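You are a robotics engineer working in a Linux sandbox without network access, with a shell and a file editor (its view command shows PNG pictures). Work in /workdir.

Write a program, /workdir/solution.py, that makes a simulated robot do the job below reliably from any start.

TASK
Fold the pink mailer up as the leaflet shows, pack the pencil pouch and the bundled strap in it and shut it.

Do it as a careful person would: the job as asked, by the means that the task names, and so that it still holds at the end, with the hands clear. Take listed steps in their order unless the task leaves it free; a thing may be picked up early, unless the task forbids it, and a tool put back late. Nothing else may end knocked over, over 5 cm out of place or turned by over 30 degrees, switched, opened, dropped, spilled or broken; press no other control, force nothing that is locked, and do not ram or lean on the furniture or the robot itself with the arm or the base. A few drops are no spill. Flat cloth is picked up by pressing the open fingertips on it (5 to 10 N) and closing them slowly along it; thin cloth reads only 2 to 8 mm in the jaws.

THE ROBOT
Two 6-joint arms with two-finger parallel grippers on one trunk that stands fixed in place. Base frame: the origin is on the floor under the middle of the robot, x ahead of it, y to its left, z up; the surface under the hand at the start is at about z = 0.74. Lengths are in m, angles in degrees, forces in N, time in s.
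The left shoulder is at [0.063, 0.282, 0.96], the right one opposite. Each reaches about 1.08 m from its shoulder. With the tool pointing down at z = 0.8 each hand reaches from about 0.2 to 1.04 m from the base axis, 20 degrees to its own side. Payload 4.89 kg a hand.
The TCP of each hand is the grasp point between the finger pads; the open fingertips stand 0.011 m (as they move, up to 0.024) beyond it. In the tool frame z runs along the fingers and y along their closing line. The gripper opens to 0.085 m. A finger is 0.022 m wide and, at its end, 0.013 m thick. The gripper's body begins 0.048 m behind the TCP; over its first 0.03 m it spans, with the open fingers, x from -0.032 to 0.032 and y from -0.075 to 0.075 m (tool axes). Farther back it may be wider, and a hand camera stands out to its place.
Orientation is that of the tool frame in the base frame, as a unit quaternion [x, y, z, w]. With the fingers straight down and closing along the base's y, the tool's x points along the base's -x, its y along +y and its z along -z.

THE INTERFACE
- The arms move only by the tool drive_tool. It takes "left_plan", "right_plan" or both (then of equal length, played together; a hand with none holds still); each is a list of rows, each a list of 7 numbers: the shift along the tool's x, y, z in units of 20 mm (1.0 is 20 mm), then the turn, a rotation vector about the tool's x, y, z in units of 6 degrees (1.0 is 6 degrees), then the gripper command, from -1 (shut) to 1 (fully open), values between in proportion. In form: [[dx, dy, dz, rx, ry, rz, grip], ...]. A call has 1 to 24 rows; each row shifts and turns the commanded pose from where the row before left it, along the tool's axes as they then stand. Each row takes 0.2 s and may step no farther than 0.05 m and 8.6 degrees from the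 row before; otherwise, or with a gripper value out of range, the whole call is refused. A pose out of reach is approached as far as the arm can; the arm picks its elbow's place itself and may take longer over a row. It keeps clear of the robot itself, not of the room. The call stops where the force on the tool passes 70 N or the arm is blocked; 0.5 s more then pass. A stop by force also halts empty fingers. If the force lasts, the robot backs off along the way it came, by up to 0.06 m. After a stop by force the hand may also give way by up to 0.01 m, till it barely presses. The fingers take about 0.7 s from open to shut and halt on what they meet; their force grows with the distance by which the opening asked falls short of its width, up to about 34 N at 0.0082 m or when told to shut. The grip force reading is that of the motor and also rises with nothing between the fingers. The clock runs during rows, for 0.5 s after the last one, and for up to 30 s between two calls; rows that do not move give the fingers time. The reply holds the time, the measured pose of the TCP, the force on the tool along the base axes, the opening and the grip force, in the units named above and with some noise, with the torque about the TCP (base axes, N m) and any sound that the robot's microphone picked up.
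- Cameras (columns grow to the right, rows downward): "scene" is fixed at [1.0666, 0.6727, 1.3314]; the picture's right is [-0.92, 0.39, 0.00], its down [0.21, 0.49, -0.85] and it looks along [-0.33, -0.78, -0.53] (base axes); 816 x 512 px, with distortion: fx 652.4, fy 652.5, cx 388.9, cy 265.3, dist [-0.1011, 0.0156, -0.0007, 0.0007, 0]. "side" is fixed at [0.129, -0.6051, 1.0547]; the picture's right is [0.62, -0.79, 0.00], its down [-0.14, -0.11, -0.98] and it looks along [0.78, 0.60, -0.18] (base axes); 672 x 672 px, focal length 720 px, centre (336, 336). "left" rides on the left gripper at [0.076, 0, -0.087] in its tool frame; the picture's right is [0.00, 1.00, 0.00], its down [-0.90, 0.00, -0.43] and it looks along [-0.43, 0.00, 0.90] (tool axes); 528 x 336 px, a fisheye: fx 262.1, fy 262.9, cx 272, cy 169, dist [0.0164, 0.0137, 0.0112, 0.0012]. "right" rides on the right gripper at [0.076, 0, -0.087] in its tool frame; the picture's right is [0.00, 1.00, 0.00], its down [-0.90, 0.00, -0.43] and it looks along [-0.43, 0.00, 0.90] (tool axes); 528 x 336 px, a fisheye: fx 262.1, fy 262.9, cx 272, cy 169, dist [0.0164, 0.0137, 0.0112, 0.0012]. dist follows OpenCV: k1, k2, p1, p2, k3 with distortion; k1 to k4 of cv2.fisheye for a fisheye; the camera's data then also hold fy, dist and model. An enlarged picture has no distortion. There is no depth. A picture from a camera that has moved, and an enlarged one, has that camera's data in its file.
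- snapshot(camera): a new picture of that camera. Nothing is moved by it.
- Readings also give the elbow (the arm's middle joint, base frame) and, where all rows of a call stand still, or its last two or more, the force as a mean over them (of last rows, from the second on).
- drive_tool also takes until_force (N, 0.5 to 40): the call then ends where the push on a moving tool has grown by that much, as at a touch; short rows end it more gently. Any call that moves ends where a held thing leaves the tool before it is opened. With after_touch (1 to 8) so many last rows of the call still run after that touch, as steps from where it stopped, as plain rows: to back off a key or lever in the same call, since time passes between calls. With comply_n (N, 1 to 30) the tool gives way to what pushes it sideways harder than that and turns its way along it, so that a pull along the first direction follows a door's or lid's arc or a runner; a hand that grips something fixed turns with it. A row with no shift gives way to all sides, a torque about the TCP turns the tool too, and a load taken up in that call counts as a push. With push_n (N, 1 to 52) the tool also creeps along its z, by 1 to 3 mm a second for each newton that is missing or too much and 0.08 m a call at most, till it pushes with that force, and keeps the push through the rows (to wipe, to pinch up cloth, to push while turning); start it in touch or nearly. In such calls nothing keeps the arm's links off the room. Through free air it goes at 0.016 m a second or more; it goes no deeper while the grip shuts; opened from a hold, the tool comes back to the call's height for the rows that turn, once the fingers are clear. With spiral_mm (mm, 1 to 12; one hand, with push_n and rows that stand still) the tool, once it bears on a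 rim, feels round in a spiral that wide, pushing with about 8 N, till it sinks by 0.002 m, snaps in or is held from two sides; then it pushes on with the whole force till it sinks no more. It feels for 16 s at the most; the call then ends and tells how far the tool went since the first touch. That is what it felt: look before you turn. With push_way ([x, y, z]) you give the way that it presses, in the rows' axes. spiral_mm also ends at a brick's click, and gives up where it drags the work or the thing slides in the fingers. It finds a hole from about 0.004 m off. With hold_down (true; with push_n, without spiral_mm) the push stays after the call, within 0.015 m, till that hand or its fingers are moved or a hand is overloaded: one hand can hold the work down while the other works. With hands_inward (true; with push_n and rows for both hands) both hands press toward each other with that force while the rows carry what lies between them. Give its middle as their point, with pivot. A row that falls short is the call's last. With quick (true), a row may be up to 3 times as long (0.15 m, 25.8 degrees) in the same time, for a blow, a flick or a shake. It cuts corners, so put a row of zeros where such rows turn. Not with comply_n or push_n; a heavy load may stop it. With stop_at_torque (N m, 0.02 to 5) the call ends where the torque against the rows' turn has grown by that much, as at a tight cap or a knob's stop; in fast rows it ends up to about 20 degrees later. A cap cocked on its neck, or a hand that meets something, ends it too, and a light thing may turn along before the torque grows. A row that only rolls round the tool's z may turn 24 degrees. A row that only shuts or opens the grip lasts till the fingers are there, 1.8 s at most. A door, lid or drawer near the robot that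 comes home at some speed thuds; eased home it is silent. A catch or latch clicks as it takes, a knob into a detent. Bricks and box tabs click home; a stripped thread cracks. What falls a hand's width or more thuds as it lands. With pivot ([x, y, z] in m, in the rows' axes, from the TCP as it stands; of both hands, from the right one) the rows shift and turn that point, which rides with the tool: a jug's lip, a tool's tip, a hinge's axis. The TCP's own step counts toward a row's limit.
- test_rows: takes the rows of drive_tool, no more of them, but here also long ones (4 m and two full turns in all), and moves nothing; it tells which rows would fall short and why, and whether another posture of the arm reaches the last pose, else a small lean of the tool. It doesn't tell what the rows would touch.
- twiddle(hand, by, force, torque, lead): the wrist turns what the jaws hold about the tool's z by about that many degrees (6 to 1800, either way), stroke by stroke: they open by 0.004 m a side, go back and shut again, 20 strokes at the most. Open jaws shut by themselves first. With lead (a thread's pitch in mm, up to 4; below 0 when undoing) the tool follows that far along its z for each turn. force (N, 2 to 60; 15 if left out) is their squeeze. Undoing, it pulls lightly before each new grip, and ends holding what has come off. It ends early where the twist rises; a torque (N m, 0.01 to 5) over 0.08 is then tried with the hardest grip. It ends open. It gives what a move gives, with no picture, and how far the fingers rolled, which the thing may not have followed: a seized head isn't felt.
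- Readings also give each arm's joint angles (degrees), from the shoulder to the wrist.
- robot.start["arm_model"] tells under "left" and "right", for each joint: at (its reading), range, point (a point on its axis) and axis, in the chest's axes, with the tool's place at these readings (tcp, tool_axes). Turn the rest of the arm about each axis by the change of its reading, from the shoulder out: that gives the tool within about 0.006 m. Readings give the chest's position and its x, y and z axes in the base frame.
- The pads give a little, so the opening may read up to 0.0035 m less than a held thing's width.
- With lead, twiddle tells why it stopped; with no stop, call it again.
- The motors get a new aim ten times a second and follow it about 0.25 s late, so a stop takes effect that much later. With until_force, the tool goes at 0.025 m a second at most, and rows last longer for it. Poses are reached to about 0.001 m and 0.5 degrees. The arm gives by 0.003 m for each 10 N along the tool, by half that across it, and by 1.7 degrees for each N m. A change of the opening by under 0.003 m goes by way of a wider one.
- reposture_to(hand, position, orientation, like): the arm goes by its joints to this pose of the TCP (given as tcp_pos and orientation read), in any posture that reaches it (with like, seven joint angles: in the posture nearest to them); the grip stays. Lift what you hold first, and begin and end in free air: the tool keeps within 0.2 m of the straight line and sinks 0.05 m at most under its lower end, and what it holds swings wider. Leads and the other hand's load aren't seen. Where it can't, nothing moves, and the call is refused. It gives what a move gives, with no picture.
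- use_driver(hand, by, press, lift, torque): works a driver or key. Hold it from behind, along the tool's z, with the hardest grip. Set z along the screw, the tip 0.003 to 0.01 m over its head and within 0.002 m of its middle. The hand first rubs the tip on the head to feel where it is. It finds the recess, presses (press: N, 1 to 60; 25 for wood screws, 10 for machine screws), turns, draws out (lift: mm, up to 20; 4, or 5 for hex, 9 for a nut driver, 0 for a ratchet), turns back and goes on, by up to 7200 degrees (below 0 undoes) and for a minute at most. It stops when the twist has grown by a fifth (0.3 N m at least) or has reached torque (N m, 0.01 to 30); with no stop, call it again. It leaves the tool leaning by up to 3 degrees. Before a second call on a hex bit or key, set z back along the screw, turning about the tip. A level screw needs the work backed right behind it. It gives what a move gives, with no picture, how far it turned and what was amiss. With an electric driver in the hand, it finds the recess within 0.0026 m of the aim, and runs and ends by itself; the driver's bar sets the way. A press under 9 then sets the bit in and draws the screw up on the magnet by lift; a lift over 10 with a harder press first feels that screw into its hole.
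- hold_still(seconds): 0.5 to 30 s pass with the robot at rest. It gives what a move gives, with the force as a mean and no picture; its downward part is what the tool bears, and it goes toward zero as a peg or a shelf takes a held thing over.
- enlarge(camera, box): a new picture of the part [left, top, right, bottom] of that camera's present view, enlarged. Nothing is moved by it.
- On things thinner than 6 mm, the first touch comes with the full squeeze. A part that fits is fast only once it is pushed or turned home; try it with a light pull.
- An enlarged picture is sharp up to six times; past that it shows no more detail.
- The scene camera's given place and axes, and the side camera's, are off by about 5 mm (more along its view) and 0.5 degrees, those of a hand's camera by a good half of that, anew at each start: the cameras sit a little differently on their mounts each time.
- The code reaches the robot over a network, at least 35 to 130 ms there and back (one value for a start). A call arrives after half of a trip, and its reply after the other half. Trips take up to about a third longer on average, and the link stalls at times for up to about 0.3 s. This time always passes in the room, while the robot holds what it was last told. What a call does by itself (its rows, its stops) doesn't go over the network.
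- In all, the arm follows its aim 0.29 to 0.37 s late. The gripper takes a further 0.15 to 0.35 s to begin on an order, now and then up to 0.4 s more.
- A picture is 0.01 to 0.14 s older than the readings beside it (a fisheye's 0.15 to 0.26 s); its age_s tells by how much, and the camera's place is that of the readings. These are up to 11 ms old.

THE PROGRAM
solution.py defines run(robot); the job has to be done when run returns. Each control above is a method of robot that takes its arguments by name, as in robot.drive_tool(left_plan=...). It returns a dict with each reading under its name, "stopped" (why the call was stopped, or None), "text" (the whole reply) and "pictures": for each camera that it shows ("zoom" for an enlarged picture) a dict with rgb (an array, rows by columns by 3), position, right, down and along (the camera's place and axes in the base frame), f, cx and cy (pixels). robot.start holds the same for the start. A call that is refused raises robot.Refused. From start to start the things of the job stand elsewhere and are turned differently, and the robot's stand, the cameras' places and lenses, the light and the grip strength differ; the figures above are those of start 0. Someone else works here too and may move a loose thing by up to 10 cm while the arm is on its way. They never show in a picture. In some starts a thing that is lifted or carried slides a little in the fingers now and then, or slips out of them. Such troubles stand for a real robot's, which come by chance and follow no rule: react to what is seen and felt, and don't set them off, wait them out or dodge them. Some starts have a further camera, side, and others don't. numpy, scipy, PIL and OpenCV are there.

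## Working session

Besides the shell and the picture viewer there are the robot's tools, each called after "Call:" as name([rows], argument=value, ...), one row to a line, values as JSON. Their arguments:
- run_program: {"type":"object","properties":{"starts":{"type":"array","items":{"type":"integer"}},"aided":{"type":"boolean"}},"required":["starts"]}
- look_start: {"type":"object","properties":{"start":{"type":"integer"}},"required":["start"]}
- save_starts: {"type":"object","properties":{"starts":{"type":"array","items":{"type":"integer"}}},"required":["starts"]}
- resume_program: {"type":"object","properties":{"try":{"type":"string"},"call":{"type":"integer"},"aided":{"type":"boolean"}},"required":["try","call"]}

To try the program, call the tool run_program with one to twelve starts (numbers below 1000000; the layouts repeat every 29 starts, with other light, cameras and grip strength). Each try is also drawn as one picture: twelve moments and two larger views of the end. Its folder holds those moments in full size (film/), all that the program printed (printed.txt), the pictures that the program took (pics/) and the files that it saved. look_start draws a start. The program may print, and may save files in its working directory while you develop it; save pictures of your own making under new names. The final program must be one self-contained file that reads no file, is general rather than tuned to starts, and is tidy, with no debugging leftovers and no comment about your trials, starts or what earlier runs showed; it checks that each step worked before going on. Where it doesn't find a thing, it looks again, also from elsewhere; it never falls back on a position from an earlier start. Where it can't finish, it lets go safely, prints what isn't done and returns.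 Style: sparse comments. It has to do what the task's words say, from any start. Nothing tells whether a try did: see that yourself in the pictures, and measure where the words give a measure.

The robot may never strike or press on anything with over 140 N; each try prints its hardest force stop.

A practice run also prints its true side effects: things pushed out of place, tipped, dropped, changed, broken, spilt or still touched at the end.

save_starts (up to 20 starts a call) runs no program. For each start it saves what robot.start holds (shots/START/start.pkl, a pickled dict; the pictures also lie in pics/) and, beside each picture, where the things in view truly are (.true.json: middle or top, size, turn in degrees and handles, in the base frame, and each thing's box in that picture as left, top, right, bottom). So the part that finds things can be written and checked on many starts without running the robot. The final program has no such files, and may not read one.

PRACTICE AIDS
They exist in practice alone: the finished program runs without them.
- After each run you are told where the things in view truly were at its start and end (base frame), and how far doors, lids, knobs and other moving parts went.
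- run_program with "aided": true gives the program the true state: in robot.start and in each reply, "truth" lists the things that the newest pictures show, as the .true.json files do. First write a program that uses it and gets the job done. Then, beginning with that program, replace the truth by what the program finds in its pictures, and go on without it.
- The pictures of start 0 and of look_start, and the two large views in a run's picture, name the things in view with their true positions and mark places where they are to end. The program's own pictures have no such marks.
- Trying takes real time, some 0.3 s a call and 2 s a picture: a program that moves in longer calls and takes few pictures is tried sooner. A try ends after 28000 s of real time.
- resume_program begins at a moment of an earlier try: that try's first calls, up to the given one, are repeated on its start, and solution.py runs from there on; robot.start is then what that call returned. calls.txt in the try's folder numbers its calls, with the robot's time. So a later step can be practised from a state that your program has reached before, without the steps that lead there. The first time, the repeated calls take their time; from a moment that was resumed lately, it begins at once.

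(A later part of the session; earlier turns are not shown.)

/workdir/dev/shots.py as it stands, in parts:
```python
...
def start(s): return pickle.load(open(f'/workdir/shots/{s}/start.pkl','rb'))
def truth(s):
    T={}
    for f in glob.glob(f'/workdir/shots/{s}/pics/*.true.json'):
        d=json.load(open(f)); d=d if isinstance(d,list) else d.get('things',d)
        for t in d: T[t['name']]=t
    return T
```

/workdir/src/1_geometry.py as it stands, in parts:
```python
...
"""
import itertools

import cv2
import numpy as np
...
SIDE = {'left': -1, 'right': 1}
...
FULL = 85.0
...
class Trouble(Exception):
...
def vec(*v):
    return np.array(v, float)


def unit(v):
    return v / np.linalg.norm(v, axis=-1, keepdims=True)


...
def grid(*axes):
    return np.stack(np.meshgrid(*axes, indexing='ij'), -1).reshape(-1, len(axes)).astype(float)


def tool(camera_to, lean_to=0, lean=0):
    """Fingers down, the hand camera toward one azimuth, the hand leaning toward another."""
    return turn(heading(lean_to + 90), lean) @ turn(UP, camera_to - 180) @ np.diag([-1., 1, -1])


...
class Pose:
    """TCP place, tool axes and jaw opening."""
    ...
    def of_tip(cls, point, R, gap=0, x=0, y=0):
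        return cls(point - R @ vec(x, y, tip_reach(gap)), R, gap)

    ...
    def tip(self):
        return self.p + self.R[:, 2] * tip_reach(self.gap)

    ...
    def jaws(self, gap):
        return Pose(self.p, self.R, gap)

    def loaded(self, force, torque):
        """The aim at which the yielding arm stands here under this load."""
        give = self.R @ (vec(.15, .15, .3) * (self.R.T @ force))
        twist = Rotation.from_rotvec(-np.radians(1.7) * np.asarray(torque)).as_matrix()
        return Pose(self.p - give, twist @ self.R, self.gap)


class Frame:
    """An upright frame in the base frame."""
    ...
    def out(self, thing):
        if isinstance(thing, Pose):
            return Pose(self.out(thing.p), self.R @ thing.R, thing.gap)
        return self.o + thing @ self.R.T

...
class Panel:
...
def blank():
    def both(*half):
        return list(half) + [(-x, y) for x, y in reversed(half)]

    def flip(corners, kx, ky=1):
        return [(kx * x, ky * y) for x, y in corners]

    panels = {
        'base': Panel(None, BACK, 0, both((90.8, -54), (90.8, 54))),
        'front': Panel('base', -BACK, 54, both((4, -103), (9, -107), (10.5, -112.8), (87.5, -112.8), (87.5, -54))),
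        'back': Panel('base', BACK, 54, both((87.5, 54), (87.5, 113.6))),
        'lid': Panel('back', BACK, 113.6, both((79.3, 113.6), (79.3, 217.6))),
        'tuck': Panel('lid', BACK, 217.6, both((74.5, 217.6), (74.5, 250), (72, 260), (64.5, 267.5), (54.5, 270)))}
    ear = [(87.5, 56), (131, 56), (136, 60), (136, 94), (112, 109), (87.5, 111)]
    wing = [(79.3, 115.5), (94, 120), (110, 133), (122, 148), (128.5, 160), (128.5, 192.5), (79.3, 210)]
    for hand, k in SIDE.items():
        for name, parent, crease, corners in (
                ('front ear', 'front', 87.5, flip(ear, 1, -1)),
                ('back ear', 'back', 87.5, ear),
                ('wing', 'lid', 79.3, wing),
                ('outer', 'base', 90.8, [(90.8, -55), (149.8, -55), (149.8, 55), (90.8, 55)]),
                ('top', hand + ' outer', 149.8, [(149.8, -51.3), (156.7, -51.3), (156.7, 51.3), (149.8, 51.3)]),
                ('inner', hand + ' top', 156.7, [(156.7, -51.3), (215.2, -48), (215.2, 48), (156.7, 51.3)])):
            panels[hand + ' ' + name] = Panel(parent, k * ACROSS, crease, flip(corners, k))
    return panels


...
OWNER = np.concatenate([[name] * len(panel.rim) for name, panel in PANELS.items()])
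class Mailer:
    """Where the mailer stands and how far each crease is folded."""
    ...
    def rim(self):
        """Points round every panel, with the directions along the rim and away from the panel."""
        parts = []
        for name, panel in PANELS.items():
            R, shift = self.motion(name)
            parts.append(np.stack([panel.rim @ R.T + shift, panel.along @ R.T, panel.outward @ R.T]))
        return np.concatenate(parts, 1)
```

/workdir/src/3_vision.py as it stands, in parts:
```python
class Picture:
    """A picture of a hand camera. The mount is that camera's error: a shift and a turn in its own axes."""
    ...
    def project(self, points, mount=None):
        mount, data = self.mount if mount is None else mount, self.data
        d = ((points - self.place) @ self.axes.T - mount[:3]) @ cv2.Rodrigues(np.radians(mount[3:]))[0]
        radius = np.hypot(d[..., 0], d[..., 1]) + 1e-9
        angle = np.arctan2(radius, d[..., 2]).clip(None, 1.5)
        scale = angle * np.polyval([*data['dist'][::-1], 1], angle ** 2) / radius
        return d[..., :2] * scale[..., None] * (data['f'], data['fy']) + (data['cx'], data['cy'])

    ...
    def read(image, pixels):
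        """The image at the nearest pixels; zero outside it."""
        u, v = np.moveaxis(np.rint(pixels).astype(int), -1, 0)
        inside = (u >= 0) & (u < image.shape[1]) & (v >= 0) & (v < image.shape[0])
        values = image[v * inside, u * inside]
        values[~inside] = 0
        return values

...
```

View /workdir/start0/pics/000_scene.png

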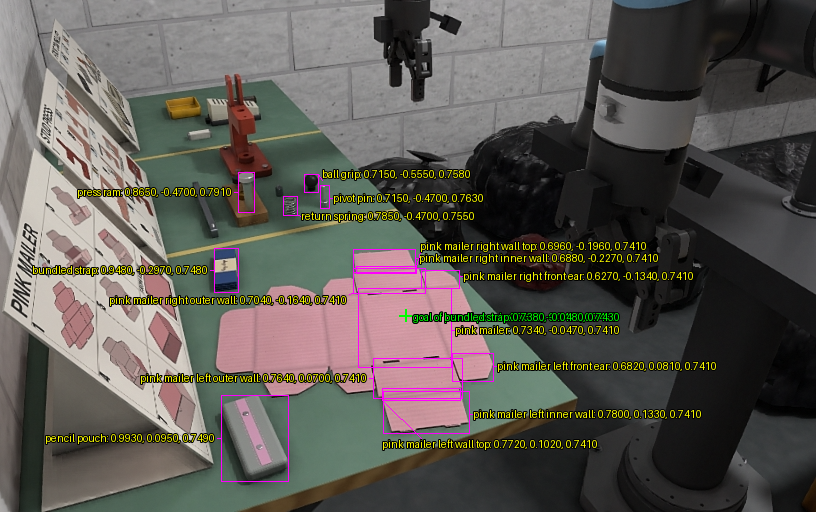

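View /workdir/start0/pics/000_left.png

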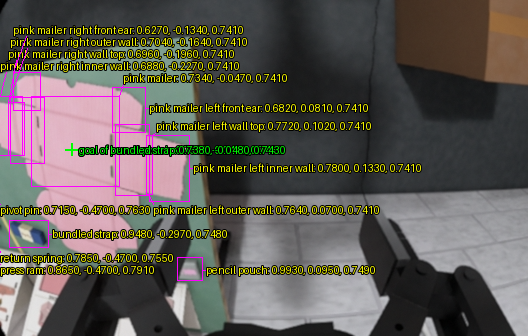

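```bash
cd /workdir && cat dev/v1.py dev/shots.py dev/mont.py dev/kin.py dev/ortho.py; ls tmp | head -50; ls shots/3 shots/3/pics; python -c "
import json;d=json.load(open('shots/3/pics/000_left.true.json'))
print(type(d)); 
for t in (d if isinstance(d,list) else d['things']): print(t)
" | cut -c1-330
```

```text
import sys,time; sys.path.insert(0,'/workdir/dev')
from shots import *
exec(open('/workdir/src/1_geometry.py').read()+open('/workdir/src/3_vision.py').read())
np.set_printoptions(precision=1,suppress=True,linewidth=200)
def true_frame(T):
    m=T['pink mailer']; a=m['yaw']
    try: d=np.array(T['pink mailer right outer wall']['pivot'])-T['pink mailer left outer wall']['pivot']; a=np.degrees(np.arctan2(d[1],d[0]))
    except KeyError: pass
    return Frame(m['centre'][0]*1000,m['centre'][1]*1000,a)
if __name__=='__main__':
  res={}
  for s in range(20):
    S,T=start(s),truth(s); F=true_frame(T)
    for h in SIDE:
        p=Picture(S['pictures'][h],np.zeros(6)); n=len(p.outline(Mailer(F))[0])
        if n<90: continue
        t=time.time(); m=locate(Mailer(Frame(0,0,0)),[p],vec(680,0,-90),(200,280,176)); t1=time.time()-t
        e0=np.r_[F.into(m.frame.o)[:2],m.frame.yaw-F.yaw]
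        m,q=fit(m,[p],{},[p.mount])
        print(s,h[0],n,e0,np.r_[F.into(m.frame.o)[:2],m.frame.yaw-F.yaw],'q%.2f like %.2f'%(q,p.likeness(m)),p.mount,'%.1fs %.1fs'%(t1,time.time()-t-t1))
        k,px,nr=p.outline(m); d,f=p.edges(px,nr,4); pts,_,o=m.rim(); sc=np.sum((p.project(m.frame.out(pts[k]+o[k]))-p.project(m.frame.out(pts[k])))*nr,1)
        for i,v in zip(k[f],(d/sc)[f]): res.setdefault(i,[]).append(v)
  pickle.dump(res,open('/workdir/tmp/res.pkl','wb'))
import json,glob,pickle,numpy as np
def start(s): return pickle.load(open(f'/workdir/shots/{s}/start.pkl','rb'))
def truth(s):
    T={}
    for f in glob.glob(f'/workdir/shots/{s}/pics/*.true.json'):
        d=json.load(open(f)); d=d if isinstance(d,list) else d.get('things',d)
        for t in d: T[t['name']]=t
    return T
import sys,glob,os
from PIL import Image,ImageDraw
# mont.py run [glob-ish indices] -> tmp/m.png
run=sorted(glob.glob('/workdir/runs/'+sys.argv[1]+'*'))[-1] if sys.argv[1]!='last' else sorted(glob.glob('/workdir/runs/*'))[-1]
fs=[f for f in sorted(glob.glob(run+'/pics/*.png')) if not os.path.basename(f).startswith('000')]
sel=sys.argv[2] if len(sys.argv)>2 else ':'
if sel=='film': fs=sorted(glob.glob(run+'/film/*.png'))
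elif ':' in sel: fs=eval('fs[%s]'%sel)
else: fs=[fs[int(i)] for i in sel.split(',')]
cols=int(sys.argv[3]) if len(sys.argv)>3 else min(3,len(fs)); w=int(sys.argv[4]) if len(sys.argv)>4 else 520
ims=[Image.open(f) for f in fs]; ims=[i.resize((w,int(w*i.size[1]/i.size[0]))) for i in ims]
rows=[ims[i:i+cols] for i in range(0,len(ims),cols)]; hs=[max(i.size[1] for i in r) for r in rows]
M=Image.new('RGB',(cols*w,sum(hs))); d=ImageDraw.Draw(M); k=0
for j,r in enumerate(rows):
    for i,im in enumerate(r):
        M.paste(im,(i*w,sum(hs[:j]))); d.text((i*w+3,sum(hs[:j])+3),os.path.basename(fs[k]),fill=(255,255,0)); k+=1
M.save('/workdir/tmp/m.png'); print(run,len(fs))
import numpy as np,pickle
from scipy.spatial.transform import Rotation as Rot
from scipy.spatial import cKDTree
np.set_printoptions(precision=1,suppress=True,linewidth=160)
ST=pickle.load(open('/workdir/shots/0/start.pkl','rb'))
J=[0,1,3,4,5,6]
def unit(v): v=np.array(v,float); return v/np.linalg.norm(v)
def rot(ax,a): return Rot.from_rotvec(unit(ax)*np.radians(a)).as_matrix()
def rz(a): return rot([0,0,1],a)
def tool(cam_az,lean_az=0,lean=0):
    return rot([-np.sin(np.radians(lean_az)),np.cos(np.radians(lean_az)),0],lean)@rz(cam_az-180)@np.diag([-1.,1,-1])
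def boxpts(lo,hi,d=7):
    g=[np.linspace(a,b,max(2,int(np.ceil((b-a)/d))+1)) for a,b in zip(lo,hi)]
    P=np.stack(np.meshgrid(*g,indexing='ij'),-1).reshape(-1,3)
    return P[np.any((P<=np.array(lo)+1e-6)|(P>=np.array(hi)-1e-6),1)]
def gripper(gap=0):
    h=gap/2; up=57-np.sqrt(57**2-(h-2)**2) if gap>4 else 0
    up=min(up*0.8,13)
    B={'pad':([-11,h,-37-up],[11,h+6.5,-up]),'fol':([-7.5,h,-43-up],[7.5,h+12.5,-6.5-up]),'lump':([-13,h,-58-up],[13,h+30,-43-up]),
       'link':([-15,58,-119],[15,75,-59]),'drv':([-6,30,-119],[6,60,-100]),'in':([-19,2,-108],[19,h*0.6+18,-58]),'palm':([-15,0,-125],[15,35,-85])}
    out={}
    for k,(a,b) in B.items():
        P=boxpts(a,b); out[k]=np.vstack([P,P*[1,-1,1]])
    out['box']=boxpts([-55,-15,-144],[-32,15,-108]); out['cam']=np.vstack([boxpts([65,-15,-139],[96,15,-109]),boxpts([36,-6,-150],[66,6,-135])])
    t=np.linspace(0,2*np.pi,24,endpoint=False)
    out['cyl']=np.array([[38*np.cos(a),38*np.sin(a),z] for a in t for z in np.arange(-215,-124,10)])
    return out
class Arm:
    def __init__(s,h):
        m=ST['arm_model'][h]; s.h=h
        s.at=np.array(m['at'])[J]; s.rng=np.array(m['range'])[J]; s.pt=np.array(m['point'])[J]*1000+[0,0,960]
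        s.ax=np.array([unit(m['axis'][j]) for j in J]); s.R0=Rot.from_matrix(np.array(m['tool_axes']).T).as_matrix()
        s.p0=np.array(m['tcp'])*1000+[0,0,960]+s.R0[:,2]*24; s.q=s.at.copy()
    def fk(s,q):
        R=np.eye(3); t=np.zeros(3); P=[];A=[]
        for i in range(6):
            p=R@s.pt[i]+t; a=R@s.ax[i]; P.append(p); A.append(a)
            Q=Rot.from_rotvec(a*np.radians(q[i]-s.at[i])).as_matrix(); R=Q@R; t=Q@(t-p)+p
        return R@s.p0+t,R@s.R0,np.array(P),np.array(A)
    def step(s,q,p,R,n=12):
        for _ in range(n):
            c,C,P,A=s.fk(q); e=np.r_[p-c,200*Rot.from_matrix(R@C.T).as_rotvec()]
            if np.linalg.norm(e)<0.3: break
            Jm=np.vstack([np.cross(A,c-P).T,200*A.T])
            d=np.degrees(Jm.T@np.linalg.solve(Jm@Jm.T+25*np.eye(6),e)); d*=min(1,15/np.abs(d).max())
            q=np.clip(q+d,s.rng[:,0],s.rng[:,1])
        return q,np.linalg.norm(e)
    def go(s,p,R,q=None):
        q=s.q if q is None else q; c,C,_,_=s.fk(q); rv=Rot.from_matrix(C.T@R).as_rotvec()
        n=int(max(np.linalg.norm(p-c)/60,np.linalg.norm(rv)/0.3))+1
        for i in range(1,n+1): q,e=s.step(q,c+(p-c)*i/n,C@Rot.from_rotvec(rv*i/n).as_matrix(),4 if i<n else 25)
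        s.q=q; return e
    def caps(s):
        c,C,P,A=s.fk(s.q); w2=P[4]; w3=P[5]; z=C[:,2]; a3=unit(w2-P[3]); a4=unit(w3-w2)
        return [(c-z*215,w3-z*55,42),(w3,w2-a4*55,42),(w2,P[3]-a3*55,44),(P[3],P[2],45),(P[2],P[2]+a3*190,60),(P[2]+a3*135,P[1],56)]
    def cloud(s,gap=0):
        c,C,_,_=s.fk(s.q); return {k:v@C.T+c for k,v in gripper(gap).items()}
def seg(a,b): return np.linspace(a,b,max(2,int(np.linalg.norm(b-a)/12)))
def body(arm,gap):
    L=[(k,v,0) for k,v in arm.cloud(gap).items()]
    return L+[(n,seg(a,b),r) for n,(a,b,r) in zip(('w3','w2','w1','fore','elbow','upper'),arm.caps())]
def between(A,B,ga=0,gb=0):
    best=(1e9,); TB=[(k,cKDTree(v),r) for k,v,r in body(B,gb)]
    for k,v,r in body(A,ga):
        for k2,t,r2 in TB:
            d=t.query(v)[0].min()-r-r2
            if d<best[0]: best=(round(d),k,k2)
    return best
def panels(a):
    """a: dict of hinge angles; returns name -> points (box frame, mm)"""
    def poly(P):
        import cv2
        P=np.array(P,np.float32); lo,hi=P.min(0),P.max(0)
        G=[(x,y) for x in np.arange(lo[0],hi[0],5.) for y in np.arange(lo[1],hi[1],5.) if cv2.pointPolygonTest(P,(float(x),float(y)),False)>=0]
        E=np.vstack([np.linspace(P[i-1],P[i],int(np.linalg.norm(P[i]-P[i-1])/3)+2) for i in range(len(P))])
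        Q=np.vstack([G,E]); return np.c_[Q,np.full(len(Q),1.5)]
    global _PC
    rect=lambda x0,x1,y0,y1:[(x0,y0),(x1,y0),(x1,y1),(x0,y1)]
    if '_PC' not in globals():
        ear=[(87.5,56),(131,56),(136,60),(136,94),(112,109),(87.5,110.5)]
        D={'fw':(None,(0,-54),(-1,0),rect(-87.5,87.5,-112.8,-54)),'bw':(None,(0,54),(1,0),rect(-87.5,87.5,54,113.6)),
           'lid':('bw',(0,113.6),(1,0),rect(-79.3,79.3,113.6,217.6)),'tuck':('lid',(0,217.6),(1,0),[(-74.5,217.6),(74.5,217.6),(74.5,256),(60,270),(-60,270),(-74.5,256)])}
        for n,k in (('r',1),('l',-1)):
            m=lambda P,sy=1:[(k*x,sy*y) for x,y in P]
            D[n+'fe']=('fw',(k*87.5,0),(0,-k),m(ear,-1)); D[n+'be']=('bw',(k*87.5,0),(0,-k),m(ear))
            D[n+'w']=('lid',(k*79.3,0),(0,-k),m([(79.3,115.5),(92,119),(110,135),(128.5,160),(128.5,192.5),(79.3,210)]))
            D[n+'o']=(None,(k*90.7,0),(0,-k),m(rect(90.7,149.8,-55,55))); D[n+'t']=(n+'o',(k*149.8,0),(0,-k),m(rect(149.8,156.7,-51,51))); D[n+'i']=(n+'t',(k*156.7,0),(0,-k),m(rect(156.7,215,-50,50)))
        _PC={k:(v[0],np.array([*v[1],1.5]),np.array([*v[2],0.]),poly(v[3])) for k,v in D.items()}
    out={}
    for k,(par,p,ax,P) in _PC.items():
        j=k
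        while j:
            par,p,ax,_=_PC[j]
            if a.get(j): P=(P-p)@rot(ax,a[j]).T+p
            j=par
        out[k]=P
    return out
class Scene:
    def __init__(s,x=670,y=0,yaw=-90):
        s.o=np.array([x,y,740.]); s.B=rz(yaw); s.arm={'l':Arm('left'),'r':Arm('right')}; s.gap={'l':0,'r':0}
    def put(s,h,p,R,gap=0):
        s.gap[h]=gap; e=s.arm[h].go(s.o+s.B@np.array(p,float),s.B@R); return e
    def card(s,h,a,skip=('pad',)):
        res=[]; cl={k:(v-s.o)@s.B for k,v in s.arm[h].cloud(s.gap[h]).items() if k not in skip}
        for n,P in panels(a).items():
            if P[:,2].max()<2: continue
            t=cKDTree(P); d,k=min((t.query(v)[0].min()-1.5,k) for k,v in cl.items()); res.append((round(d),k,n))
        low=min((round(((v-s.o)[:,2]).min()-r),k) for k,v,r in body(s.arm[h],s.gap[h]) if k not in('pad','fol'))
        return sorted(res)[:2],low
    def show(s,tag,a,**hands):
        out=tag
        for h,v in hands.items():
            e=s.put(h,*v); out+=' | %s %s q%s %s'%(h,'FAIL%.0f'%e if e>1 else 'ok',np.round(s.arm[h].q).astype(int),s.card(h,a))
        print(out,'| gap',between(s.arm['l'],s.arm['r'],s.gap['l'],s.gap['r']))
import json,numpy as np,cv2
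def cam(f):
    c=json.load(open(f+'.json')); c['rgb']=cv2.imread(f+'.png')[:,:,::-1].copy(); return c
def project(c,P):
    d=np.asarray(P,float)-c['position']
    x,y,z=d@np.array(c['right']),d@np.array(c['down']),d@np.array(c['along'])
    k=c.get('dist')
    if c.get('model')=='fisheye':
        r=np.hypot(x,y)+1e-12; t=np.arctan2(r,z); s=t*(1+k[0]*t**2+k[1]*t**4+k[2]*t**6+k[3]*t**8)/r; a,b=x*s,y*s
    else:
        a,b=x/z,y/z
        if k is not None:
            r2=a*a+b*b; s=1+k[0]*r2+k[1]*r2**2+k[4]*r2**3
            a,b=a*s+2*k[2]*a*b+k[3]*(r2+2*a*a),b*s+k[2]*(r2+2*b*b)+2*k[3]*a*b
    return np.stack([c['f']*a+c['cx'],c.get('fy',c['f'])*b+c['cy']],-1)
def ortho(c,o,yaw,xs,ys,z):
    X,Y=np.meshgrid(xs,ys); ca,sa=np.cos(yaw),np.sin(yaw)
    P=np.stack([o[0]+ca*X-sa*Y,o[1]+sa*X+ca*Y,0*X+z],-1)
    uv=project(c,P).astype(np.float32)
    return cv2.remap(c['rgb'],uv[...,0],uv[...,1],cv2.INTER_LINEAR)
a.png
leaf.png
m.png
m1.png
res.pkl
sc0.png
sc1.png
t.py
shots/3:
pics
start.pkl

shots/3/pics:
000_left.json
000_left.png
000_left.true.json
000_right.json
000_right.png
000_right.true.json
000_scene.json
000_scene.png
000_scene.true.json
000_side.json
000_side.png
000_side.true.json
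<class 'dict'>
{'name': 'pink mailer', 'centre': [0.749, 0.101, 0.741], 'size': [0.181, 0.108, 0.003], 'yaw': -94.0, 'tilt': 0, 'foot_top_z': [0.74, 0.743], 'box': [104, 205, 203, 261]}
{'name': 'pencil pouch', 'centre': [0.968, 0.3, 0.749], 'size': [0.125, 0.05, 0.018], 'yaw': -123.0, 'tilt': 0, 'foot_top_z': [0.74, 0.758], 'box': [234, 296, 293, 327]}
{'name': 'pink mailer inside', 'top': [0.753, 0.101, 0.743], 'size': [0.137, 0.081], 'yaw': -94.0}
{'name': 'bundled strap', 'centre': [0.779, -0.179, 0.748], 'size': [0.11, 0.036, 0.016], 'yaw': -32.0, 'tilt': 0, 'foot_top_z': [0.74, 0.756], 'box': [39, 214, 63, 258]}
{'name': 'pink mailer left front ear', 'centre': [0.674, 0.217, 0.741], 'handles': [[0.679, 0.235, 0.741]], 'moves': 'turns', 'axis': [1.0, -0.06, 0.0], 'pivot': [0.67, 0.194, 0.741], 'now': -0.0, 'shut_open': [90.0, 0.0], 'box': [192, 185, 225, 216]}
{'name': 'pivot pin', 'centre': [0.715, -0.27, 0.763], 'size': [0.016, 0.016, 0.046], 'yaw': -90.0, 'tilt': 0, 'foot_top_z': [0.74, 0.786], 'box': [1, 204, 20, 223]}
{'name': 'pink mailer right inner wall', 'centre': [0.737, -0.084, 0.741], 'handles': [[0.736, -0.105, 0.741]], 'moves': 'turns', 'axis': [-1.0, 0.06, 0.0], 'pivot': [0.739, -0.055, 0.741], 'now': 0.0, 'shut_open': [90.0, 0.0], 'box': [57, 202, 93, 245]}
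{'name': 'pink mailer right front ear', 'centre': [0.66, -0.005, 0.741], 'handles': [[0.662, -0.023, 0.741]], 'moves': 'turns', 'axis': [-1.0, 0.06, 0.0], 'pivot': [0.659, 0.019, 0.741], 'now': -0.0, 'shut_open': [90.0, 0.0], 'box': [79, 177, 105, 205]}
{'name': 'pink mailer right wall top', 'centre': [0.739, -0.052, 0.741], 'moves': 'turns', 'axis': [-1.0, 0.06, 0.0], 'pivot': [0.739, -0.048, 0.741], 'now': 0.0, 'shut_open': [90.0, 0.0], 'box': [78, 203, 95, 245]}
{'name': 'pink mailer left inner wall', 'centre': [0.76, 0.286, 0.741], 'handles': [[0.762, 0.308, 0.741]], 'moves': 'turns', 'axis': [1.0, -0.06, 0.0], 'pivot': [0.759, 0.257, 0.741], 'now': 0.0, 'shut_open': [90.0, 0.0], 'box': [236, 218, 272, 264]}
{'name': 'ball grip', 'centre': [0.715, -0.355, 0.758], 'size': [0.03, 0.03, 0.036], 'yaw': -90.0, 'tilt': 0, 'foot_top_z': [0.74, 0.776], 'box': [-16, 202, 1, 219]}
{'name': 'pink mailer left wall top', 'centre': [0.758, 0.254, 0.741], 'moves': 'turns', 'axis': [1.0, -0.06, 0.0], 'pivot': [0.758, 0.251, 0.741], 'now': 0.0, 'shut_open': [90.0, 0.0], 'box': [233, 218, 237, 264]}
{'name': 'return spring', 'centre': [0.785, -0.27, 0.755], 'size': [0.025, 0.024, 0.03], 'yaw': -90.0, 'tilt': 0, 'foot_top_z': [0.74, 0.77], 'box': [17, 228, 34, 246]}
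{'name': 'pink mailer left outer wall', 'centre': [0.756, 0.221, 0.741], 'moves': 'turns', 'axis': [1.0, -0.06, 0.0], 'pivot': [0.754, 0.192, 0.741], 'now': -0.0, 'shut_open': [90.0, 0.0], 'box': [197, 214, 235, 265]}
{'name': 'pink mailer right outer wall', 'centre': [0.741, -0.019, 0.741], 'moves': 'turns', 'axis': [-1.0, 0.06, 0.0], 'pivot': [0.743, 0.011, 0.741], 'now': -0.0, 'shut_open': [90.0, 0.0], 'box': [79, 201, 119, 250]}
{'name': 'pink mailer front wall', 'centre': [0.666, 0.106, 0.741], 'moves': 'turns', 'axis': [0.06, 1.0, 0.0], 'pivot': [0.695, 0.105, 0.741], 'now': 0.0, 'shut_open': [90.0, 0.0], 'box': [97, 177, 196, 215]}
```

```bash
cd /workdir && cat > tmp/t.py <<'E'
import pickle,numpy as np
exec(open('/workdir/src/1_geometry.py').read())
res=pickle.load(open('tmp/res.pkl','rb')); P,_,O=Mailer(Frame(0,0,0)).rim()
last=None
for i in sorted(res):
    if len(res[i])<6: continue
    if OWNER[i]!=last: print('\n'+OWNER[i],end=': '); last=OWNER[i]
    print('(%.0f,%.0f)%+.1f'%(P[i,0],P[i,1],np.median(res[i])),end=' ')
E
python tmp/t.py; ls runs | head -70; ls runs/002*/pics runs/003*/pics | head -40
```

```text
front: (5,-104)-0.0 (8,-106)+0.2 (10,-110)-0.2 (13,-113)-0.2 (19,-113)+0.0 (25,-113)-0.0 (31,-113)-0.0 (37,-113)-0.1 (43,-113)-0.0 (49,-113)-0.1 (55,-113)-0.0 (61,-113)-0.0 (67,-113)-0.1 (73,-113)-0.1 (79,-113)-0.1 (85,-113)-0.3 (-85,-113)-0.3 (-79,-113)-0.1 (-73,-113)-0.1 (-67,-113)+0.0 (-61,-113)-0.1 (-55,-113)-0.1 (-49,-113)-0.0 (-43,-113)-0.1 (-37,-113)-0.0 (-31,-113)-0.1 (-25,-113)-0.1 (-19,-113)-0.0 (-13,-113)-0.3 (-10,-110)-0.1 (-8,-106)+0.2 (-5,-104)-0.1 (-2,-103)-0.2 (2,-103)-0.3 
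back: (88,111)+1.8 (-88,111)+1.7 
lid: (79,209)+2.6 (79,215)+0.1 (76,218)-0.1 (-76,218)+0.5 (-79,215)+0.3 (-79,209)+2.9 
tuck: (74,220)+1.2 (74,226)+0.5 (74,231)+0.5 (74,236)+0.4 (74,242)+0.3 (74,247)+0.1 (74,252)-0.2 (73,258)-0.8 (70,262)-1.2 (66,266)-1.3 (62,268)-1.1 (57,269)-0.7 (52,270)-0.5 (46,270)-0.3 (40,270)-0.3 (34,270)-0.3 (29,270)-0.3 (23,270)-0.2 (17,270)-0.1 (11,270)-0.2 (6,270)-0.2 (0,270)-0.1 (-6,270)-0.1 (-11,270)-0.1 (-17,270)-0.1 (-23,270)-0.1 (-29,270)-0.2 (-34,270)-0.2 (-40,270)-0.1 (-46,270)-0.2 (-52,270)-0.3 (-57,269)-0.5 (-62,268)-0.9 (-66,266)-1.2 (-70,262)-1.1 (-73,258)-0.8 (-74,252)-0.3 (-74,247)+0.1 (-74,242)+0.4 (-74,236)+0.4 (-74,231)+0.3 (-74,226)+0.4 (-74,220)+1.2 
left front ear: (-136,-63)+0.5 (-136,-68)+1.0 (-136,-74)+0.9 (-136,-80)+0.7 (-136,-86)+0.6 (-136,-91)+0.4 (-134,-96)+0.6 (-129,-98)+0.7 (-124,-102)+0.4 (-119,-104)+0.2 (-114,-108)-0.1 (-110,-109)-0.2 (-105,-110)-0.1 (-100,-110)-0.1 (-95,-110)-0.1 (-90,-111)+0.2 
left back ear: (-136,63)+0.5 (-136,68)+1.0 (-136,74)+1.0 (-136,80)+0.9 (-136,86)+0.9 (-136,91)+0.7 (-134,96)+0.7 (-129,98)+0.8 (-124,102)+0.6 (-119,104)+0.5 (-114,108)+0.1 (-110,109)-0.1 (-105,110)-0.1 (-100,110)-0.2 (-95,110)-0.4 
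left wing: (-96,122)+1.0 (-100,125)+1.4 (-104,128)+1.4 (-108,131)+0.9 (-112,135)+0.6 (-114,139)+0.6 (-118,142)+0.5 (-120,146)+0.2 (-123,150)+0.2 (-125,154)+0.4 (-127,158)+0.2 (-128,163)+0.2 (-128,168)+0.3 (-128,174)+0.3 (-128,179)+0.3 (-128,184)+0.3 (-128,190)+0.1 (-126,193)+0.3 (-120,195)+0.5 (-115,197)+0.6 (-109,199)+0.5 (-104,201)+0.5 (-98,203)+0.7 (-93,205)+0.6 (-88,207)+0.4 (-82,209)+1.0 
left outer: (-141,-55)+0.3 (-147,-55)-0.1 (-150,-52)+0.2 (-150,52)+0.6 (-147,55)-0.0 (-141,55)+0.5 (-135,55)+0.9 
left top: (-152,-51)+1.0 (-155,-51)+0.1 (-155,51)-0.2 (-152,51)+0.9 
left inner: (-160,-51)+0.0 (-165,-51)+0.1 (-171,-50)+0.1 (-177,-50)+0.1 (-183,-50)+0.2 (-189,-49)+0.1 (-195,-49)+0.0 (-201,-49)+0.2 (-206,-48)+0.1 (-212,-48)-0.2 (-215,-45)-3.2 (-215,-40)-2.2 (-215,-34)-0.1 (-215,-28)-0.0 (-215,-23)-0.1 (-215,-17)-1.5 (-215,-11)-2.3 (-215,-6)-2.4 (-215,0)-2.4 (-215,6)-2.5 (-215,11)-2.4 (-215,17)-1.7 (-215,23)-0.0 (-215,28)+0.1 (-215,34)-0.2 (-215,40)-1.6 (-215,45)-2.4 (-212,48)-0.8 (-206,48)+0.1 (-201,49)+0.2 (-195,49)+0.2 (-189,49)+0.2 (-183,50)+0.2 (-177,50)+0.1 (-171,50)+0.0 (-165,51)-0.1 (-160,51)-0.1 
right front ear: (136,-63)+0.3 (136,-68)+0.7 (136,-74)+0.7 (136,-80)+0.7 (136,-86)+0.8 (136,-91)+0.7 (134,-96)+0.7 (129,-98)+0.7 (124,-102)+0.6 (119,-104)+0.2 (114,-108)-0.1 (110,-109)-0.1 (105,-110)-0.0 (100,-110)-0.0 (95,-110)-0.0 (90,-111)+0.3 
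right back ear: (136,63)+0.6 (136,68)+0.8 (136,74)+0.9 (136,80)+0.7 (136,86)+0.9 (136,91)+0.4 (134,96)+0.7 (129,98)+1.0 (124,102)+0.7 (119,104)+0.5 (114,108)+0.1 (110,109)-0.1 (105,110)-0.1 (100,110)-0.1 (95,110)-0.8 
right wing: (96,122)+0.7 (100,125)+1.2 (104,128)+1.4 (108,131)+1.1 (112,135)+0.9 (114,139)+0.9 (118,142)+0.9 (120,146)+0.3 (123,150)+0.3 (125,154)+0.6 (127,158)+0.3 (128,163)+0.2 (128,168)+0.5 (128,174)+0.5 (128,179)+0.5 (128,184)+0.4 (128,190)+0.0 (126,193)+0.0 (120,195)+0.4 (115,197)+0.5 (109,199)+0.5 (104,201)+0.6 (98,203)+0.5 (93,205)+0.5 (88,207)+0.6 (82,209)+1.1 
right outer: (141,-55)+0.4 (147,-55)-0.0 (150,-52)+0.5 (150,52)+1.0 (147,55)+0.1 (141,55)+0.6 (135,55)+0.3 
right top: (152,-51)+1.1 (155,-51)+0.1 (155,51)-0.1 (152,51)+0.8 
right inner: (160,-51)+0.0 (165,-51)+0.1 (171,-50)+0.1 (177,-50)+0.1 (183,-50)+0.1 (189,-49)+0.0 (195,-49)+0.1 (201,-49)+0.1 (206,-48)+0.1 (212,-48)-0.2 (215,-45)-1.2 (215,-40)-1.4 (215,-34)-0.1 (215,-28)+0.2 (215,-23)-0.1 (215,-17)-0.8 (215,-11)-2.0 (215,-6)-2.6 (215,0)-2.6 (215,6)-2.6 (215,11)-2.5 (215,17)-1.6 (215,23)+0.0 (215,28)-0.0 (215,34)-0.1 (215,40)-1.4 (215,45)-2.7 (212,48)-1.0 (206,48)+0.2 (201,49)+0.2 (195,49)+0.2 (189,49)+0.3 (183,50)+0.2 (177,50)+0.2 (171,50)+0.2 (165,51)+0.1 (160,51)-0.1 002_start0
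003_start3
004_start3
005_start3
006_start3
007_start3
008_start3
009_start3
010_start3
011_start3
012_start3
013_start0
014_start3
015_start3
016_start3
017_start3
018_start3
019_start3
020_start3
021_start3
022_start3
023_start3
024_start3
025_start3
026_start3
027_start3
028_start3
029_start3
030_start3
031_start3
032_start3
033_start3
034_start3
035_start3
036_start3
037_start3
038_start3
039_start3
040_start3
041_start3
042_start3
043_start3
044_start3
045_start3
046_start3
047_start3
048_start3
049_start3
050_start3
051_start3
052_start3
053_start3
054_start3
055_start3
056_start3
057_start3
runs/002_start0/pics:
000_left.json
000_left.png
000_right.json
000_right.png
000_scene.json
000_scene.png
000_side.json
000_side.png
001_zoom.json
001_zoom.png
002_zoom.json
002_zoom.png
003_zoom.json
003_zoom.png
004_zoom.json
004_zoom.png
005_zoom.json
005_zoom.png
006_zoom.json
006_zoom.png
007_zoom.json
007_zoom.png
008_zoom.json
008_zoom.png
009_zoom.json
009_zoom.png
010_zoom.json
010_zoom.png
011_zoom.json
011_zoom.png

runs/003_start3/pics:
000_left.json
000_left.png
000_right.json
000_right.png
000_scene.json
000_scene.png
000_side.json
```

```bash
cd /workdir && python - <<'E'
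import re
s=open('src/1_geometry.py').read()
s=s.replace("import itertools\n\n","")
s=s.replace("both((74.5, 217.6), (74.5, 250), (72, 260), (64.5, 267.5), (54.5, 270))","both((74.9, 217.6), (74.9, 250), (71.3, 259.5), (63.8, 266.4), (54.5, 269.8))")
s=s.replace("ear = [(87.5, 56), (131, 56), (136, 60), (136, 94), (112, 109), (87.5, 111)]","ear = [(87.5, 56), (132, 56), (136.8, 61), (136.8, 94.5), (112, 109), (87.5, 111)]")
s=s.replace("wing = [(79.3, 115.5), (94, 120), (110, 133), (122, 148), (128.5, 160), (128.5, 192.5), (79.3, 210)]","wing = [(79.3, 115.5), (94, 119), (108, 129.3), (122.6, 147.5), (128.9, 160), (128.9, 192.8), (79.3, 210.7)]\n    inner = [(156.7, 51.3), (212.7, 48), (212.7, 38), (215.2, 37), (215.2, 20), (212.7, 19)]")
s=s.replace("[(156.7, -51.3), (215.2, -48), (215.2, 48), (156.7, 51.3)]","inner + flip(inner, 1, -1)[::-1]")
open('src/1_geometry.py','w').write(s)
E
cat > src/2_motion.py <<'E'


class Linkage:
    """Kinematics of one arm, from the model that the robot gives."""
    JOINTS = [0, 1, 3, 4, 5, 6]

    def __init__(self, start, hand):
        model = start['arm_model'][hand]
        chest, axes = 1000 * vec(*start['chest position']), np.array(start['chest axes'])
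        self.home = np.array(model['at'])[self.JOINTS]
        self.low, self.high = np.array(model['range'])[self.JOINTS].T
        self.points = chest + 1000 * np.array(model['point'])[self.JOINTS] @ axes
        self.axes = unit(np.array(model['axis'])[self.JOINTS] @ axes)
        self.tcp = chest + 1000 * np.array(model['tcp']) @ axes
        self.tool = Rotation.from_matrix((np.array(model['tool_axes']) @ axes).T).as_matrix()

    def forward(self, q):
        """TCP, tool axes, and each joint's point and axis."""
        spins = Rotation.from_rotvec(self.axes * np.radians(q - self.home)[:, None]).as_matrix()
        R, shift, points, axes = np.eye(3), np.zeros(3), [], []
        for point, axis, spin in zip(self.points, self.axes, spins):
            points.append(R @ point + shift)
            axes.append(R @ axis)
            R = R @ spin
            shift = points[-1] - R @ point
        return R @ self.tcp + shift, R @ self.tool, np.array(points), np.array(axes)

    def follow(self, q, pose):
        """The joint angles after going straight to the pose, limits aside; None if out of reach."""
        for _ in range(60):
            p, R, points, axes = self.forward(q)
            miss = np.r_[pose.p - p, 200 * spin_of(pose.R @ R.T)]
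            size = np.linalg.norm(miss)
            if size < .5:
                return q
            J = np.vstack([np.cross(axes, p - points).T, 200 * axes.T])
            change = np.degrees(J.T @ np.linalg.solve(J @ J.T + 25 * np.eye(6), miss * min(1, 70 / size)))
            q = q + change * min(1, 20 / np.abs(change).max())
        return None

    def posture(self, pose):
        """Joint angles for the pose with the elbow up and the wrist as at the start."""
        swing = Rotation.align_vectors([pose.R[:, 2]], [self.tool[:, 2]])[0].as_matrix()
        q = self.follow(self.home, Pose(pose.p, swing @ self.tool, 0))
        q = q if q is None else self.follow(q, pose)
        if q is not None:
            q[5] = (q[5] + 180) % 360 - 180
        return q

    def reaches(self, *poses):
        """Whether the arm can go through the poses in one posture."""
        q = self.posture(poses[0])
        for pose in poses:
            q = q if q is None else self.follow(q, pose)
            if q is None or np.any(q < self.low + 3) or np.any(q > self.high - 3) or q[2] < 14:
                return False
        return True


def spin_of(R):
    return Rotation.from_matrix(R).as_rotvec()


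class Arms:
    """Moves the hands through poses in the base frame and keeps track of their aims."""

    def __init__(self, robot):
        self.robot, self.reply, self.heard, self.aim = robot, robot.start, '', {}
        self.linkage = {hand: Linkage(robot.start, hand) for hand in SIDE}
        for hand in SIDE:
            self.rebase(hand, self.gap(hand))

    def gap(self, hand):
        return min(FULL, 1000 * self.reply[hand + '_opening'])

    def force(self, hand):
        return vec(*self.reply.get(hand + '_mean force', self.reply[hand + '_wrist_force']))

    def pose(self, hand):
        R = Rotation.from_quat(self.reply[hand + '_orientation']).as_matrix()
        return Pose(1000 * vec(*self.reply[hand + '_tcp_pos']), R, self.gap(hand))

    def rebase(self, hand, gap=None):
        """Takes the aim anew from the readings."""
        now = self.pose(hand).jaws(self.aim[hand].gap if gap is None else gap)
        if np.linalg.norm(self.force(hand)) > 2:
            now = now.loaded(self.force(hand), self.reply[hand + '_torque'])
        self.aim[hand] = now

    def across(self, hand, start, goal):
        """Poses from start to goal: the fingertips go straight, the wrist turns within its limits."""
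        arm = self.linkage[hand]
        a, b = arm.posture(start), arm.posture(goal)
        if a is None or not arm.reaches(goal):
            raise Trouble('the %s hand cannot reach its place' % hand)
        n = int(np.abs(b - a)[3:].max() / 30) + 1
        return [Pose.of_tip(start.tip() + t * (goal.tip() - start.tip()), arm.forward(a + t * (b - a))[1], goal.gap)
                for t in np.arange(1, n) / n] + [goal]

    def rows(self, paths, step, swing):
        at = {hand: self.aim[hand] for hand in paths}
        rows = {hand: [] for hand in paths}
        for goals in zip(*paths.values()):
            legs = {hand: (goal.p - at[hand].p, spin_of(at[hand].R.T @ goal.R), goal) for hand, goal in zip(paths, goals)}
            n = max(max(np.linalg.norm(shift) / step, np.degrees(np.linalg.norm(spin)) / swing)
                    for shift, spin, _ in legs.values())
            n = max(1, int(np.ceil(n)))
            for hand, (shift, spin, goal) in legs.items():
                R = at[hand].R
                for gap in np.linspace(at[hand].gap, goal.gap, n + 1)[1:]:
                    grip = np.clip(2 * gap / FULL - 1, -1, 1)
                    rows[hand].append([float(v) for v in (*(R.T @ shift / n / 20), *(np.degrees(spin) / n / 6), grip)])
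                    R = R @ Rotation.from_rotvec(spin / n).as_matrix()
                at[hand] = goal
        return rows

    def move(self, paths, step=40, swing=8, **options):
        """Returns why the move was stopped, or None."""
        rows = self.rows(paths, step, swing)
        if not options:
            rows = {hand: plan + [[0.] * 6 + plan[-1][6:]] for hand, plan in rows.items()}
        for first in range(0, len(next(iter(rows.values()))), 24):
            plans = {hand + '_plan': plan[first:first + 24] for hand, plan in rows.items()}
            self.reply = self.robot.drive_tool(**plans, **options)
            self.heard += str(self.reply.get('heard', ''))
            if self.reply['stopped']:
                for hand in paths:
                    self.rebase(hand, (plans[hand + '_plan'][-1][6] + 1) * FULL / 2)
                return self.reply['stopped']
        for hand, path in paths.items():
            free = not options and np.linalg.norm(self.force(hand)) < 2.5
            self.aim[hand] = self.pose(hand).jaws(path[-1].gap) if free else path[-1]
        return None

    def wait(self, seconds=.5):
        self.reply = self.robot.hold_still(seconds=seconds)
E
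python dev/v1.py | cut -c1-150
cat > tmp/t.py <<'E'
import sys; sys.path.insert(0,'dev')
from v1 import *
from PIL import Image
tiles=[]
for s in range(20):
    S,T=start(s),truth(s)
    print(s,*[(n[:3],np.round(np.array(T[n]['centre'][:2])*1000).astype(int).tolist(),T[n]['yaw']) for n in ('pink mailer','pencil pouch','bundled strap')], [round(v*1000) for v in S['left_tcp_pos']],[round(v*1000) for v in S['right_tcp_pos']])
    for n in ('pencil pouch','bundled strap'):
        t=T[n]; F=Frame(t['centre'][0]*1000,t['centre'][1]*1000,t['yaw'],757); best=None
        for h in SIDE:
            p=Picture(S['pictures'][h],np.zeros(6)); g=grid(np.arange(-50,50),np.arange(-90,90),[0])[:,[1,0,2]]; px=p.project(F.out(g))
            sc=p.read(np.ones_like(p.lit),px).mean()+p.read(p.lit,px).mean()
            if best is None or sc>best[0]: best=sc,cv2.remap(p.data['rgb'],*px.reshape(100,180,2).astype(np.float32).transpose(2,0,1),cv2.INTER_LINEAR)
        tiles.append(best[1])
Image.fromarray(np.vstack([np.hstack(tiles[i:i+8]) for i in range(0,40,8)])).save('tmp/m.png')
E
python tmp/t.py
```

```text
0 l 266 [-3.6 -3.2 -0.7] [-3.5 -2.  -0.4] q0.90 like 0.77 [ 0.   0.3 -0.6 -0.1  0.   0. ] 2.3s 0.3s
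0 r 249 [ 1.4 -4.3 -0.7] [ 5.7 -2.3 -0. ] q0.90 like 0.68 [ 0.  -0.3  0.6 -0.1 -0.2 -0.1] 2.3s 0.3s
1 l 232 [ 4.1  3.6 -2. ] [-0.1  4.6  0.5] q0.84 like 0.71 [-0.  -0.7  1.6  0.2  0.3  0.1] 2.4s 0.3s
1 r 279 [-2.3  0.6  1. ] [ 0.7 -2.2  0. ] q0.85 like 0.81 [ 0.  -0.8  1.6 -0.2 -0.  -0. ] 2.3s 0.4s
2 l 272 [-2.5  8.5 -0.5] [-0.3  2.1  0.2] q0.88 like 0.79 [ 0.  -0.6  1.4  0.1 -0.1 -0. ] 2.2s 0.3s
2 r 265 [  2.7 -11.2  -1.5] [ 4.  -5.6 -0. ] q0.66 like 0.73 [ 0.  -0.4  0.7 -0.3 -0.1 -0.1] 2.3s 0.3s
3 l 234 [-2.3 -3.9 -0.5] [-3.7 -0.8  0.1] q0.66 like 0.51 [-0.   0.1 -0.2 -0.2  0.1  0. ] 2.3s 0.4s
3 r 254 [-2.7  2.8 -0.5] [ 5.9 -5.2 -0.3] q0.69 like 0.39 [ 0.1 -0.9  2.2  0.2 -0.4 -0.2] 2.4s 0.3s
4 l 261 [-7.1  3.8  1. ] [-1.8  1.9  0.6] q0.79 like 0.69 [ 0.1  0.8 -1.7 -0.2  0.   0. ] 2.1s 0.3s
4 r 222 [ 2.   7.9 -1. ] [ 4.2 -0.8  0.4] q0.77 like 0.56 [ 0.  -0.7  1.7  0.3 -0.2 -0.1] 2.3s 0.3s
5 l 221 [ 9.2 -0.7  1. ] [-2.8 -7.2  0.1] q0.85 like 0.63 [-0.1 -0.3  0.7  0.2  0.2  0.1] 2.3s 0.3s
5 r 252 [-4.5 -4.5  1. ] [ 2.5 -2.   0.4] q0.84 like 0.74 [ 0.1  0.2 -0.6  0.1 -0.  -0. ] 2.3s 0.3s
6 l 255 [-6. -9. -1.] [ 0.1 -1.9 -0.5] q0.84 like 0.73 [ 0.1  1.4 -3.1 -0.3 -0.3 -0.1] 2.3s 0.3s
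6 r 264 [-4.8  3.  -2. ] [ 2.3  0.6 -0.2] q0.82 like 0.68 [ 0.1  0.2 -0.4 -0.2 -0.1 -0.1] 2.2s 0.3s
7 l 233 [ 7.6  5.2 -0.1] [ 2.4 -2.3 -0.3] q0.77 like 0.63 [-0.1 -0.8  1.8  0.1  0.3  0.2] 2.3s 0.3s
7 r 271 [-5.5  4.8  0.9] [ 7.3  1.5 -0.2] q0.65 like 0.34 [ 0.1 -1.   2.4  0.5 -0.1 -0. ] 2.4s 0.3s
8 l 262 [ 0.7 -0.1 -1. ] [-5.1 -5.9  0.1] q0.77 like 0.66 [-0.  -1.2  2.7  0.1  0.2  0.1] 2.3s 0.3s
8 r 225 [ 8.9 -7.9 -2. ] [ 3.5 -4.   0.7] q0.61 like 0.44 [-0.1  0.8 -1.7 -0.1  0.2  0.1] 2.2s 0.3s
9 l 252 [-6.5  4.5  0. ] [-2.1  0.1  0.3] q0.70 like 0.78 [ 0.   0.2 -0.2 -0.2  0.   0. ] 2.3s 0.3s
9 r 271 [ 2.5 -2.2  1. ] [ 0.8 -1.3  0.5] q0.84 like 0.73 [-0.   0.5 -1.1 -0.1  0.1  0.1] 2.1s 0.3s
10 l 257 [-2.1  3.2  0.2] [-0.3  1.8  0.3] q0.90 like 0.62 [ 0.  -0.3  0.6  0.2  0.   0. ] 2.3s 0.3s
10 r 246 [-4.2  2.4  0.2] [-3.  -6.4  0.3] q0.83 like 0.80 [ 0.1 -1.7  3.6 -0.1 -0.2 -0.1] 2.2s 0.3s
11 l 265 [-2.5  2.4  1.4] [-0.9 -5.9  0.1] q0.82 like 0.79 [-0.  -1.5  3.3  0.   0.2  0.1] 2.3s 0.3s
11 r 273 [-9.6  1.7 -0.6] [ 4.4 -6.1  0.3] q0.77 like 0.75 [ 0.1 -1.9  4.2  0.3 -0.4 -0.2] 2.4s 0.3s
12 l 254 [ 0.3 -6.9 -0.7] [-2.3 -2.9  0.1] q0.83 like 0.74 [-0.   0.3 -0.7 -0.1  0.1  0. ] 2.5s 0.2s
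12 r 248 [ 2.8 -1.   0.3] [ 0.5 -3.3 -0. ] q0.83 like 0.70 [-0.   0.4 -0.8 -0.1 -0.1 -0. ] 2.3s 0.2s
13 l 271 [ 1.5 10.4  0.3] [-4.7 -3.9 -0.1] q0.59 like 0.67 [-0.1 -2.   4.5  0.4  0.6  0.3] 2.5s 0.3s
13 r 261 [7.5 0.6 0.3] [10.  -4.   0.2] q0.61 like 0.44 [ 0.  -0.7  1.5 -0.  -0.3 -0.2] 2.4s 0.3s
14 l 268 [-6.9  2.1  0. ] [-3.3  2.1 -0.1] q0.74 like 0.62 [ 0.   0.6 -1.4  0.2 -0.1 -0. ] 2.1s 0.3s
14 r 253 [-4.2 -2.1 -1. ] [ 0.8 -1.7 -0.1] q0.89 like 0.85 [ 0.  -0.2  0.3 -0.  -0.2 -0.1] 2.0s 0.2s
15 l 255 [ 8.7 -5.9 -2.4] [ 4.3 -4.6 -0.4] q0.76 like 0.74 [-0.  -1.1  2.2  0.   0.   0. ] 2.1s 0.3s
15 r 273 [ 5.3 -2.2  1.6] [3.7 0.5 0. ] q0.85 like 0.75 [-0.  -0.4  0.7 -0.1 -0.  -0. ] 2.3s 0.2s
16 l 286 [ 6.5 -6.6 -1. ] [-2.5  1.4 -0.1] q0.68 like 0.47 [-0.1 -0.6  1.5  0.5  0.2  0.1] 2.1s 0.3s
16 r 210 [-3.8  7.   0. ] [-1.3  2.2 -0.3] q0.82 like 0.77 [ 0.1 -0.7  1.5  0.  -0.1 -0.1] 2.2s 0.3s
17 l 253 [-3.   2.7  0. ] [-2.4 -5.5 -0.5] q0.76 like 0.60 [-0.  -1.   2.3  0.   0.2  0.1] 2.1s 0.3s
17 r 264 [-5.9 -3.   0. ] [ 4.6 -6.6 -0.5] q0.83 like 0.70 [ 0.1 -1.   2.3  0.  -0.2 -0.1] 1.9s 0.3s
18 l 260 [ 3.7 -6.9 -1.4] [ 4.9 -0.7 -0.3] q0.89 like 0.70 [ 0.   0.5 -1.1 -0.  -0.1 -0. ] 2.1s 0.3s
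18 r 280 [-1.3  0.9 -2.4] [ 7.1 -1.6  0. ] q0.85 like 0.74 [ 0.1 -1.3  2.9  0.2 -0.2 -0.1] 2.2s 0.2s
19 l 257 [0.8 0.3 0.6] [-2.4 -3.  -0.1] q0.62 like 0.37 [-0.  -0.5  1.2 -0.   0.4  0.2] 2.2s 0.2s
19 r 266 [-0.9  3.  -0.4] [ 7.4 -9.8  0.1] q0.50 like 0.24 [ 0.1 -2.1  4.6  0.6 -0.6 -0.3] 1.8s 0.2s
0 ('pin', [734, -47], -104.0) ('pen', [993, 95], 93.0) ('bun', [948, -297], -100.0) [686, 300, 1004] [595, -342, 1005]
1 ('pin', [562, -38], -44.0) ('pen', [570, 246], 22.0) ('bun', [868, -76], -49.0) [625, 288, 1015] [536, -164, 1059]
2 ('pin', [642, -134], -98.0) ('pen', [853, 101], 6.0) ('bun', [890, -322], 102.0) [680, 199, 1024] [490, -271, 1056]
3 ('pin', [749, 101], -94.0) ('pen', [968, 300], -123.0) ('bun', [779, -179], -32.0) [532, 321, 996] [577, -171, 1016]
4 ('pin', [708, 157], -88.0) ('pen', [968, 320], -81.0) ('bun', [988, -68], 99.0) [669, 428, 1044] [538, -159, 1071]
5 ('pin', [750, -110], -87.0) ('pen', [907, 161], 5.0) ('bun', [868, -297], 141.0) [413, 575, 1107] [570, -346, 1023]
6 ('pin', [696, 39], -106.0) ('pen', [922, 199], -146.0) ('bun', [818, -221], -139.0) [618, 246, 995] [539, -154, 998]
7 ('pin', [736, 52], -123.0) ('pen', [969, 155], 41.0) ('bun', [888, -235], 152.0) [652, 300, 983] [523, -200, 1070]
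8 ('pin', [716, -15], -83.0) ('pen', [991, 156], 84.0) ('bun', [885, -300], 175.0) [533, 174, 1000] [628, -323, 1018]
9 ('pin', [725, 25], -90.0) ('pen', [868, 305], -35.0) ('bun', [895, -174], -8.0) [620, 284, 989] [626, -216, 1066]
10 ('pin', [638, -105], -21.0) ('pen', [589, 250], 11.0) ('bun', [905, -102], 78.0) [656, 221, 1048] [641, -235, 1012]
11 ('pin', [742, 163], -114.0) ('pen', [961, 320], 58.0) ('bun', [883, -152], 6.0) [674, 359, 1042] [599, -99, 1026]
12 ('pin', [718, 108], -111.0) ('pen', [997, 234], -94.0) ('bun', [916, -169], -32.0) [607, 298, 1007] [586, -234, 995]
13 ('pin', [700, -94], -110.0) ('pen', [934, 52], -22.0) ('bun', [832, -370], 101.0) [672, 137, 990] [567, -319, 1004]
14 ('pin', [594, -61], -59.0) ('pen', [602, 240], 114.0) ('bun', [925, -64], 174.0) [607, 231, 1003] [607, -222, 979]
15 ('pin', [742, 117], -106.0) ('pen', [942, 230], 6.0) ('bun', [922, -205], 170.0) [518, 216, 1054] [643, -153, 1053]
16 ('pin', [673, -91], -14.0) ('pen', [600, 253], -33.0) ('bun', [945, -77], -134.0) [651, 262, 1078] [682, -386, 1018]
17 ('pin', [708, -47], -108.0) ('pen', [933, 109], 164.0) ('bun', [946, -298], -48.0) [527, 192, 1075] [680, -387, 1078]
18 ('pin', [735, 80], -109.0) ('pen', [958, 253], -120.0) ('bun', [785, -168], 23.0) [558, 261, 1068] [634, -145, 1068]
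19 ('pin', [693, -33], -78.0) ('pen', [911, 207], 95.0) ('bun', [860, -244], -111.0) [513, 226, 1058] [510, -233, 1081]
```

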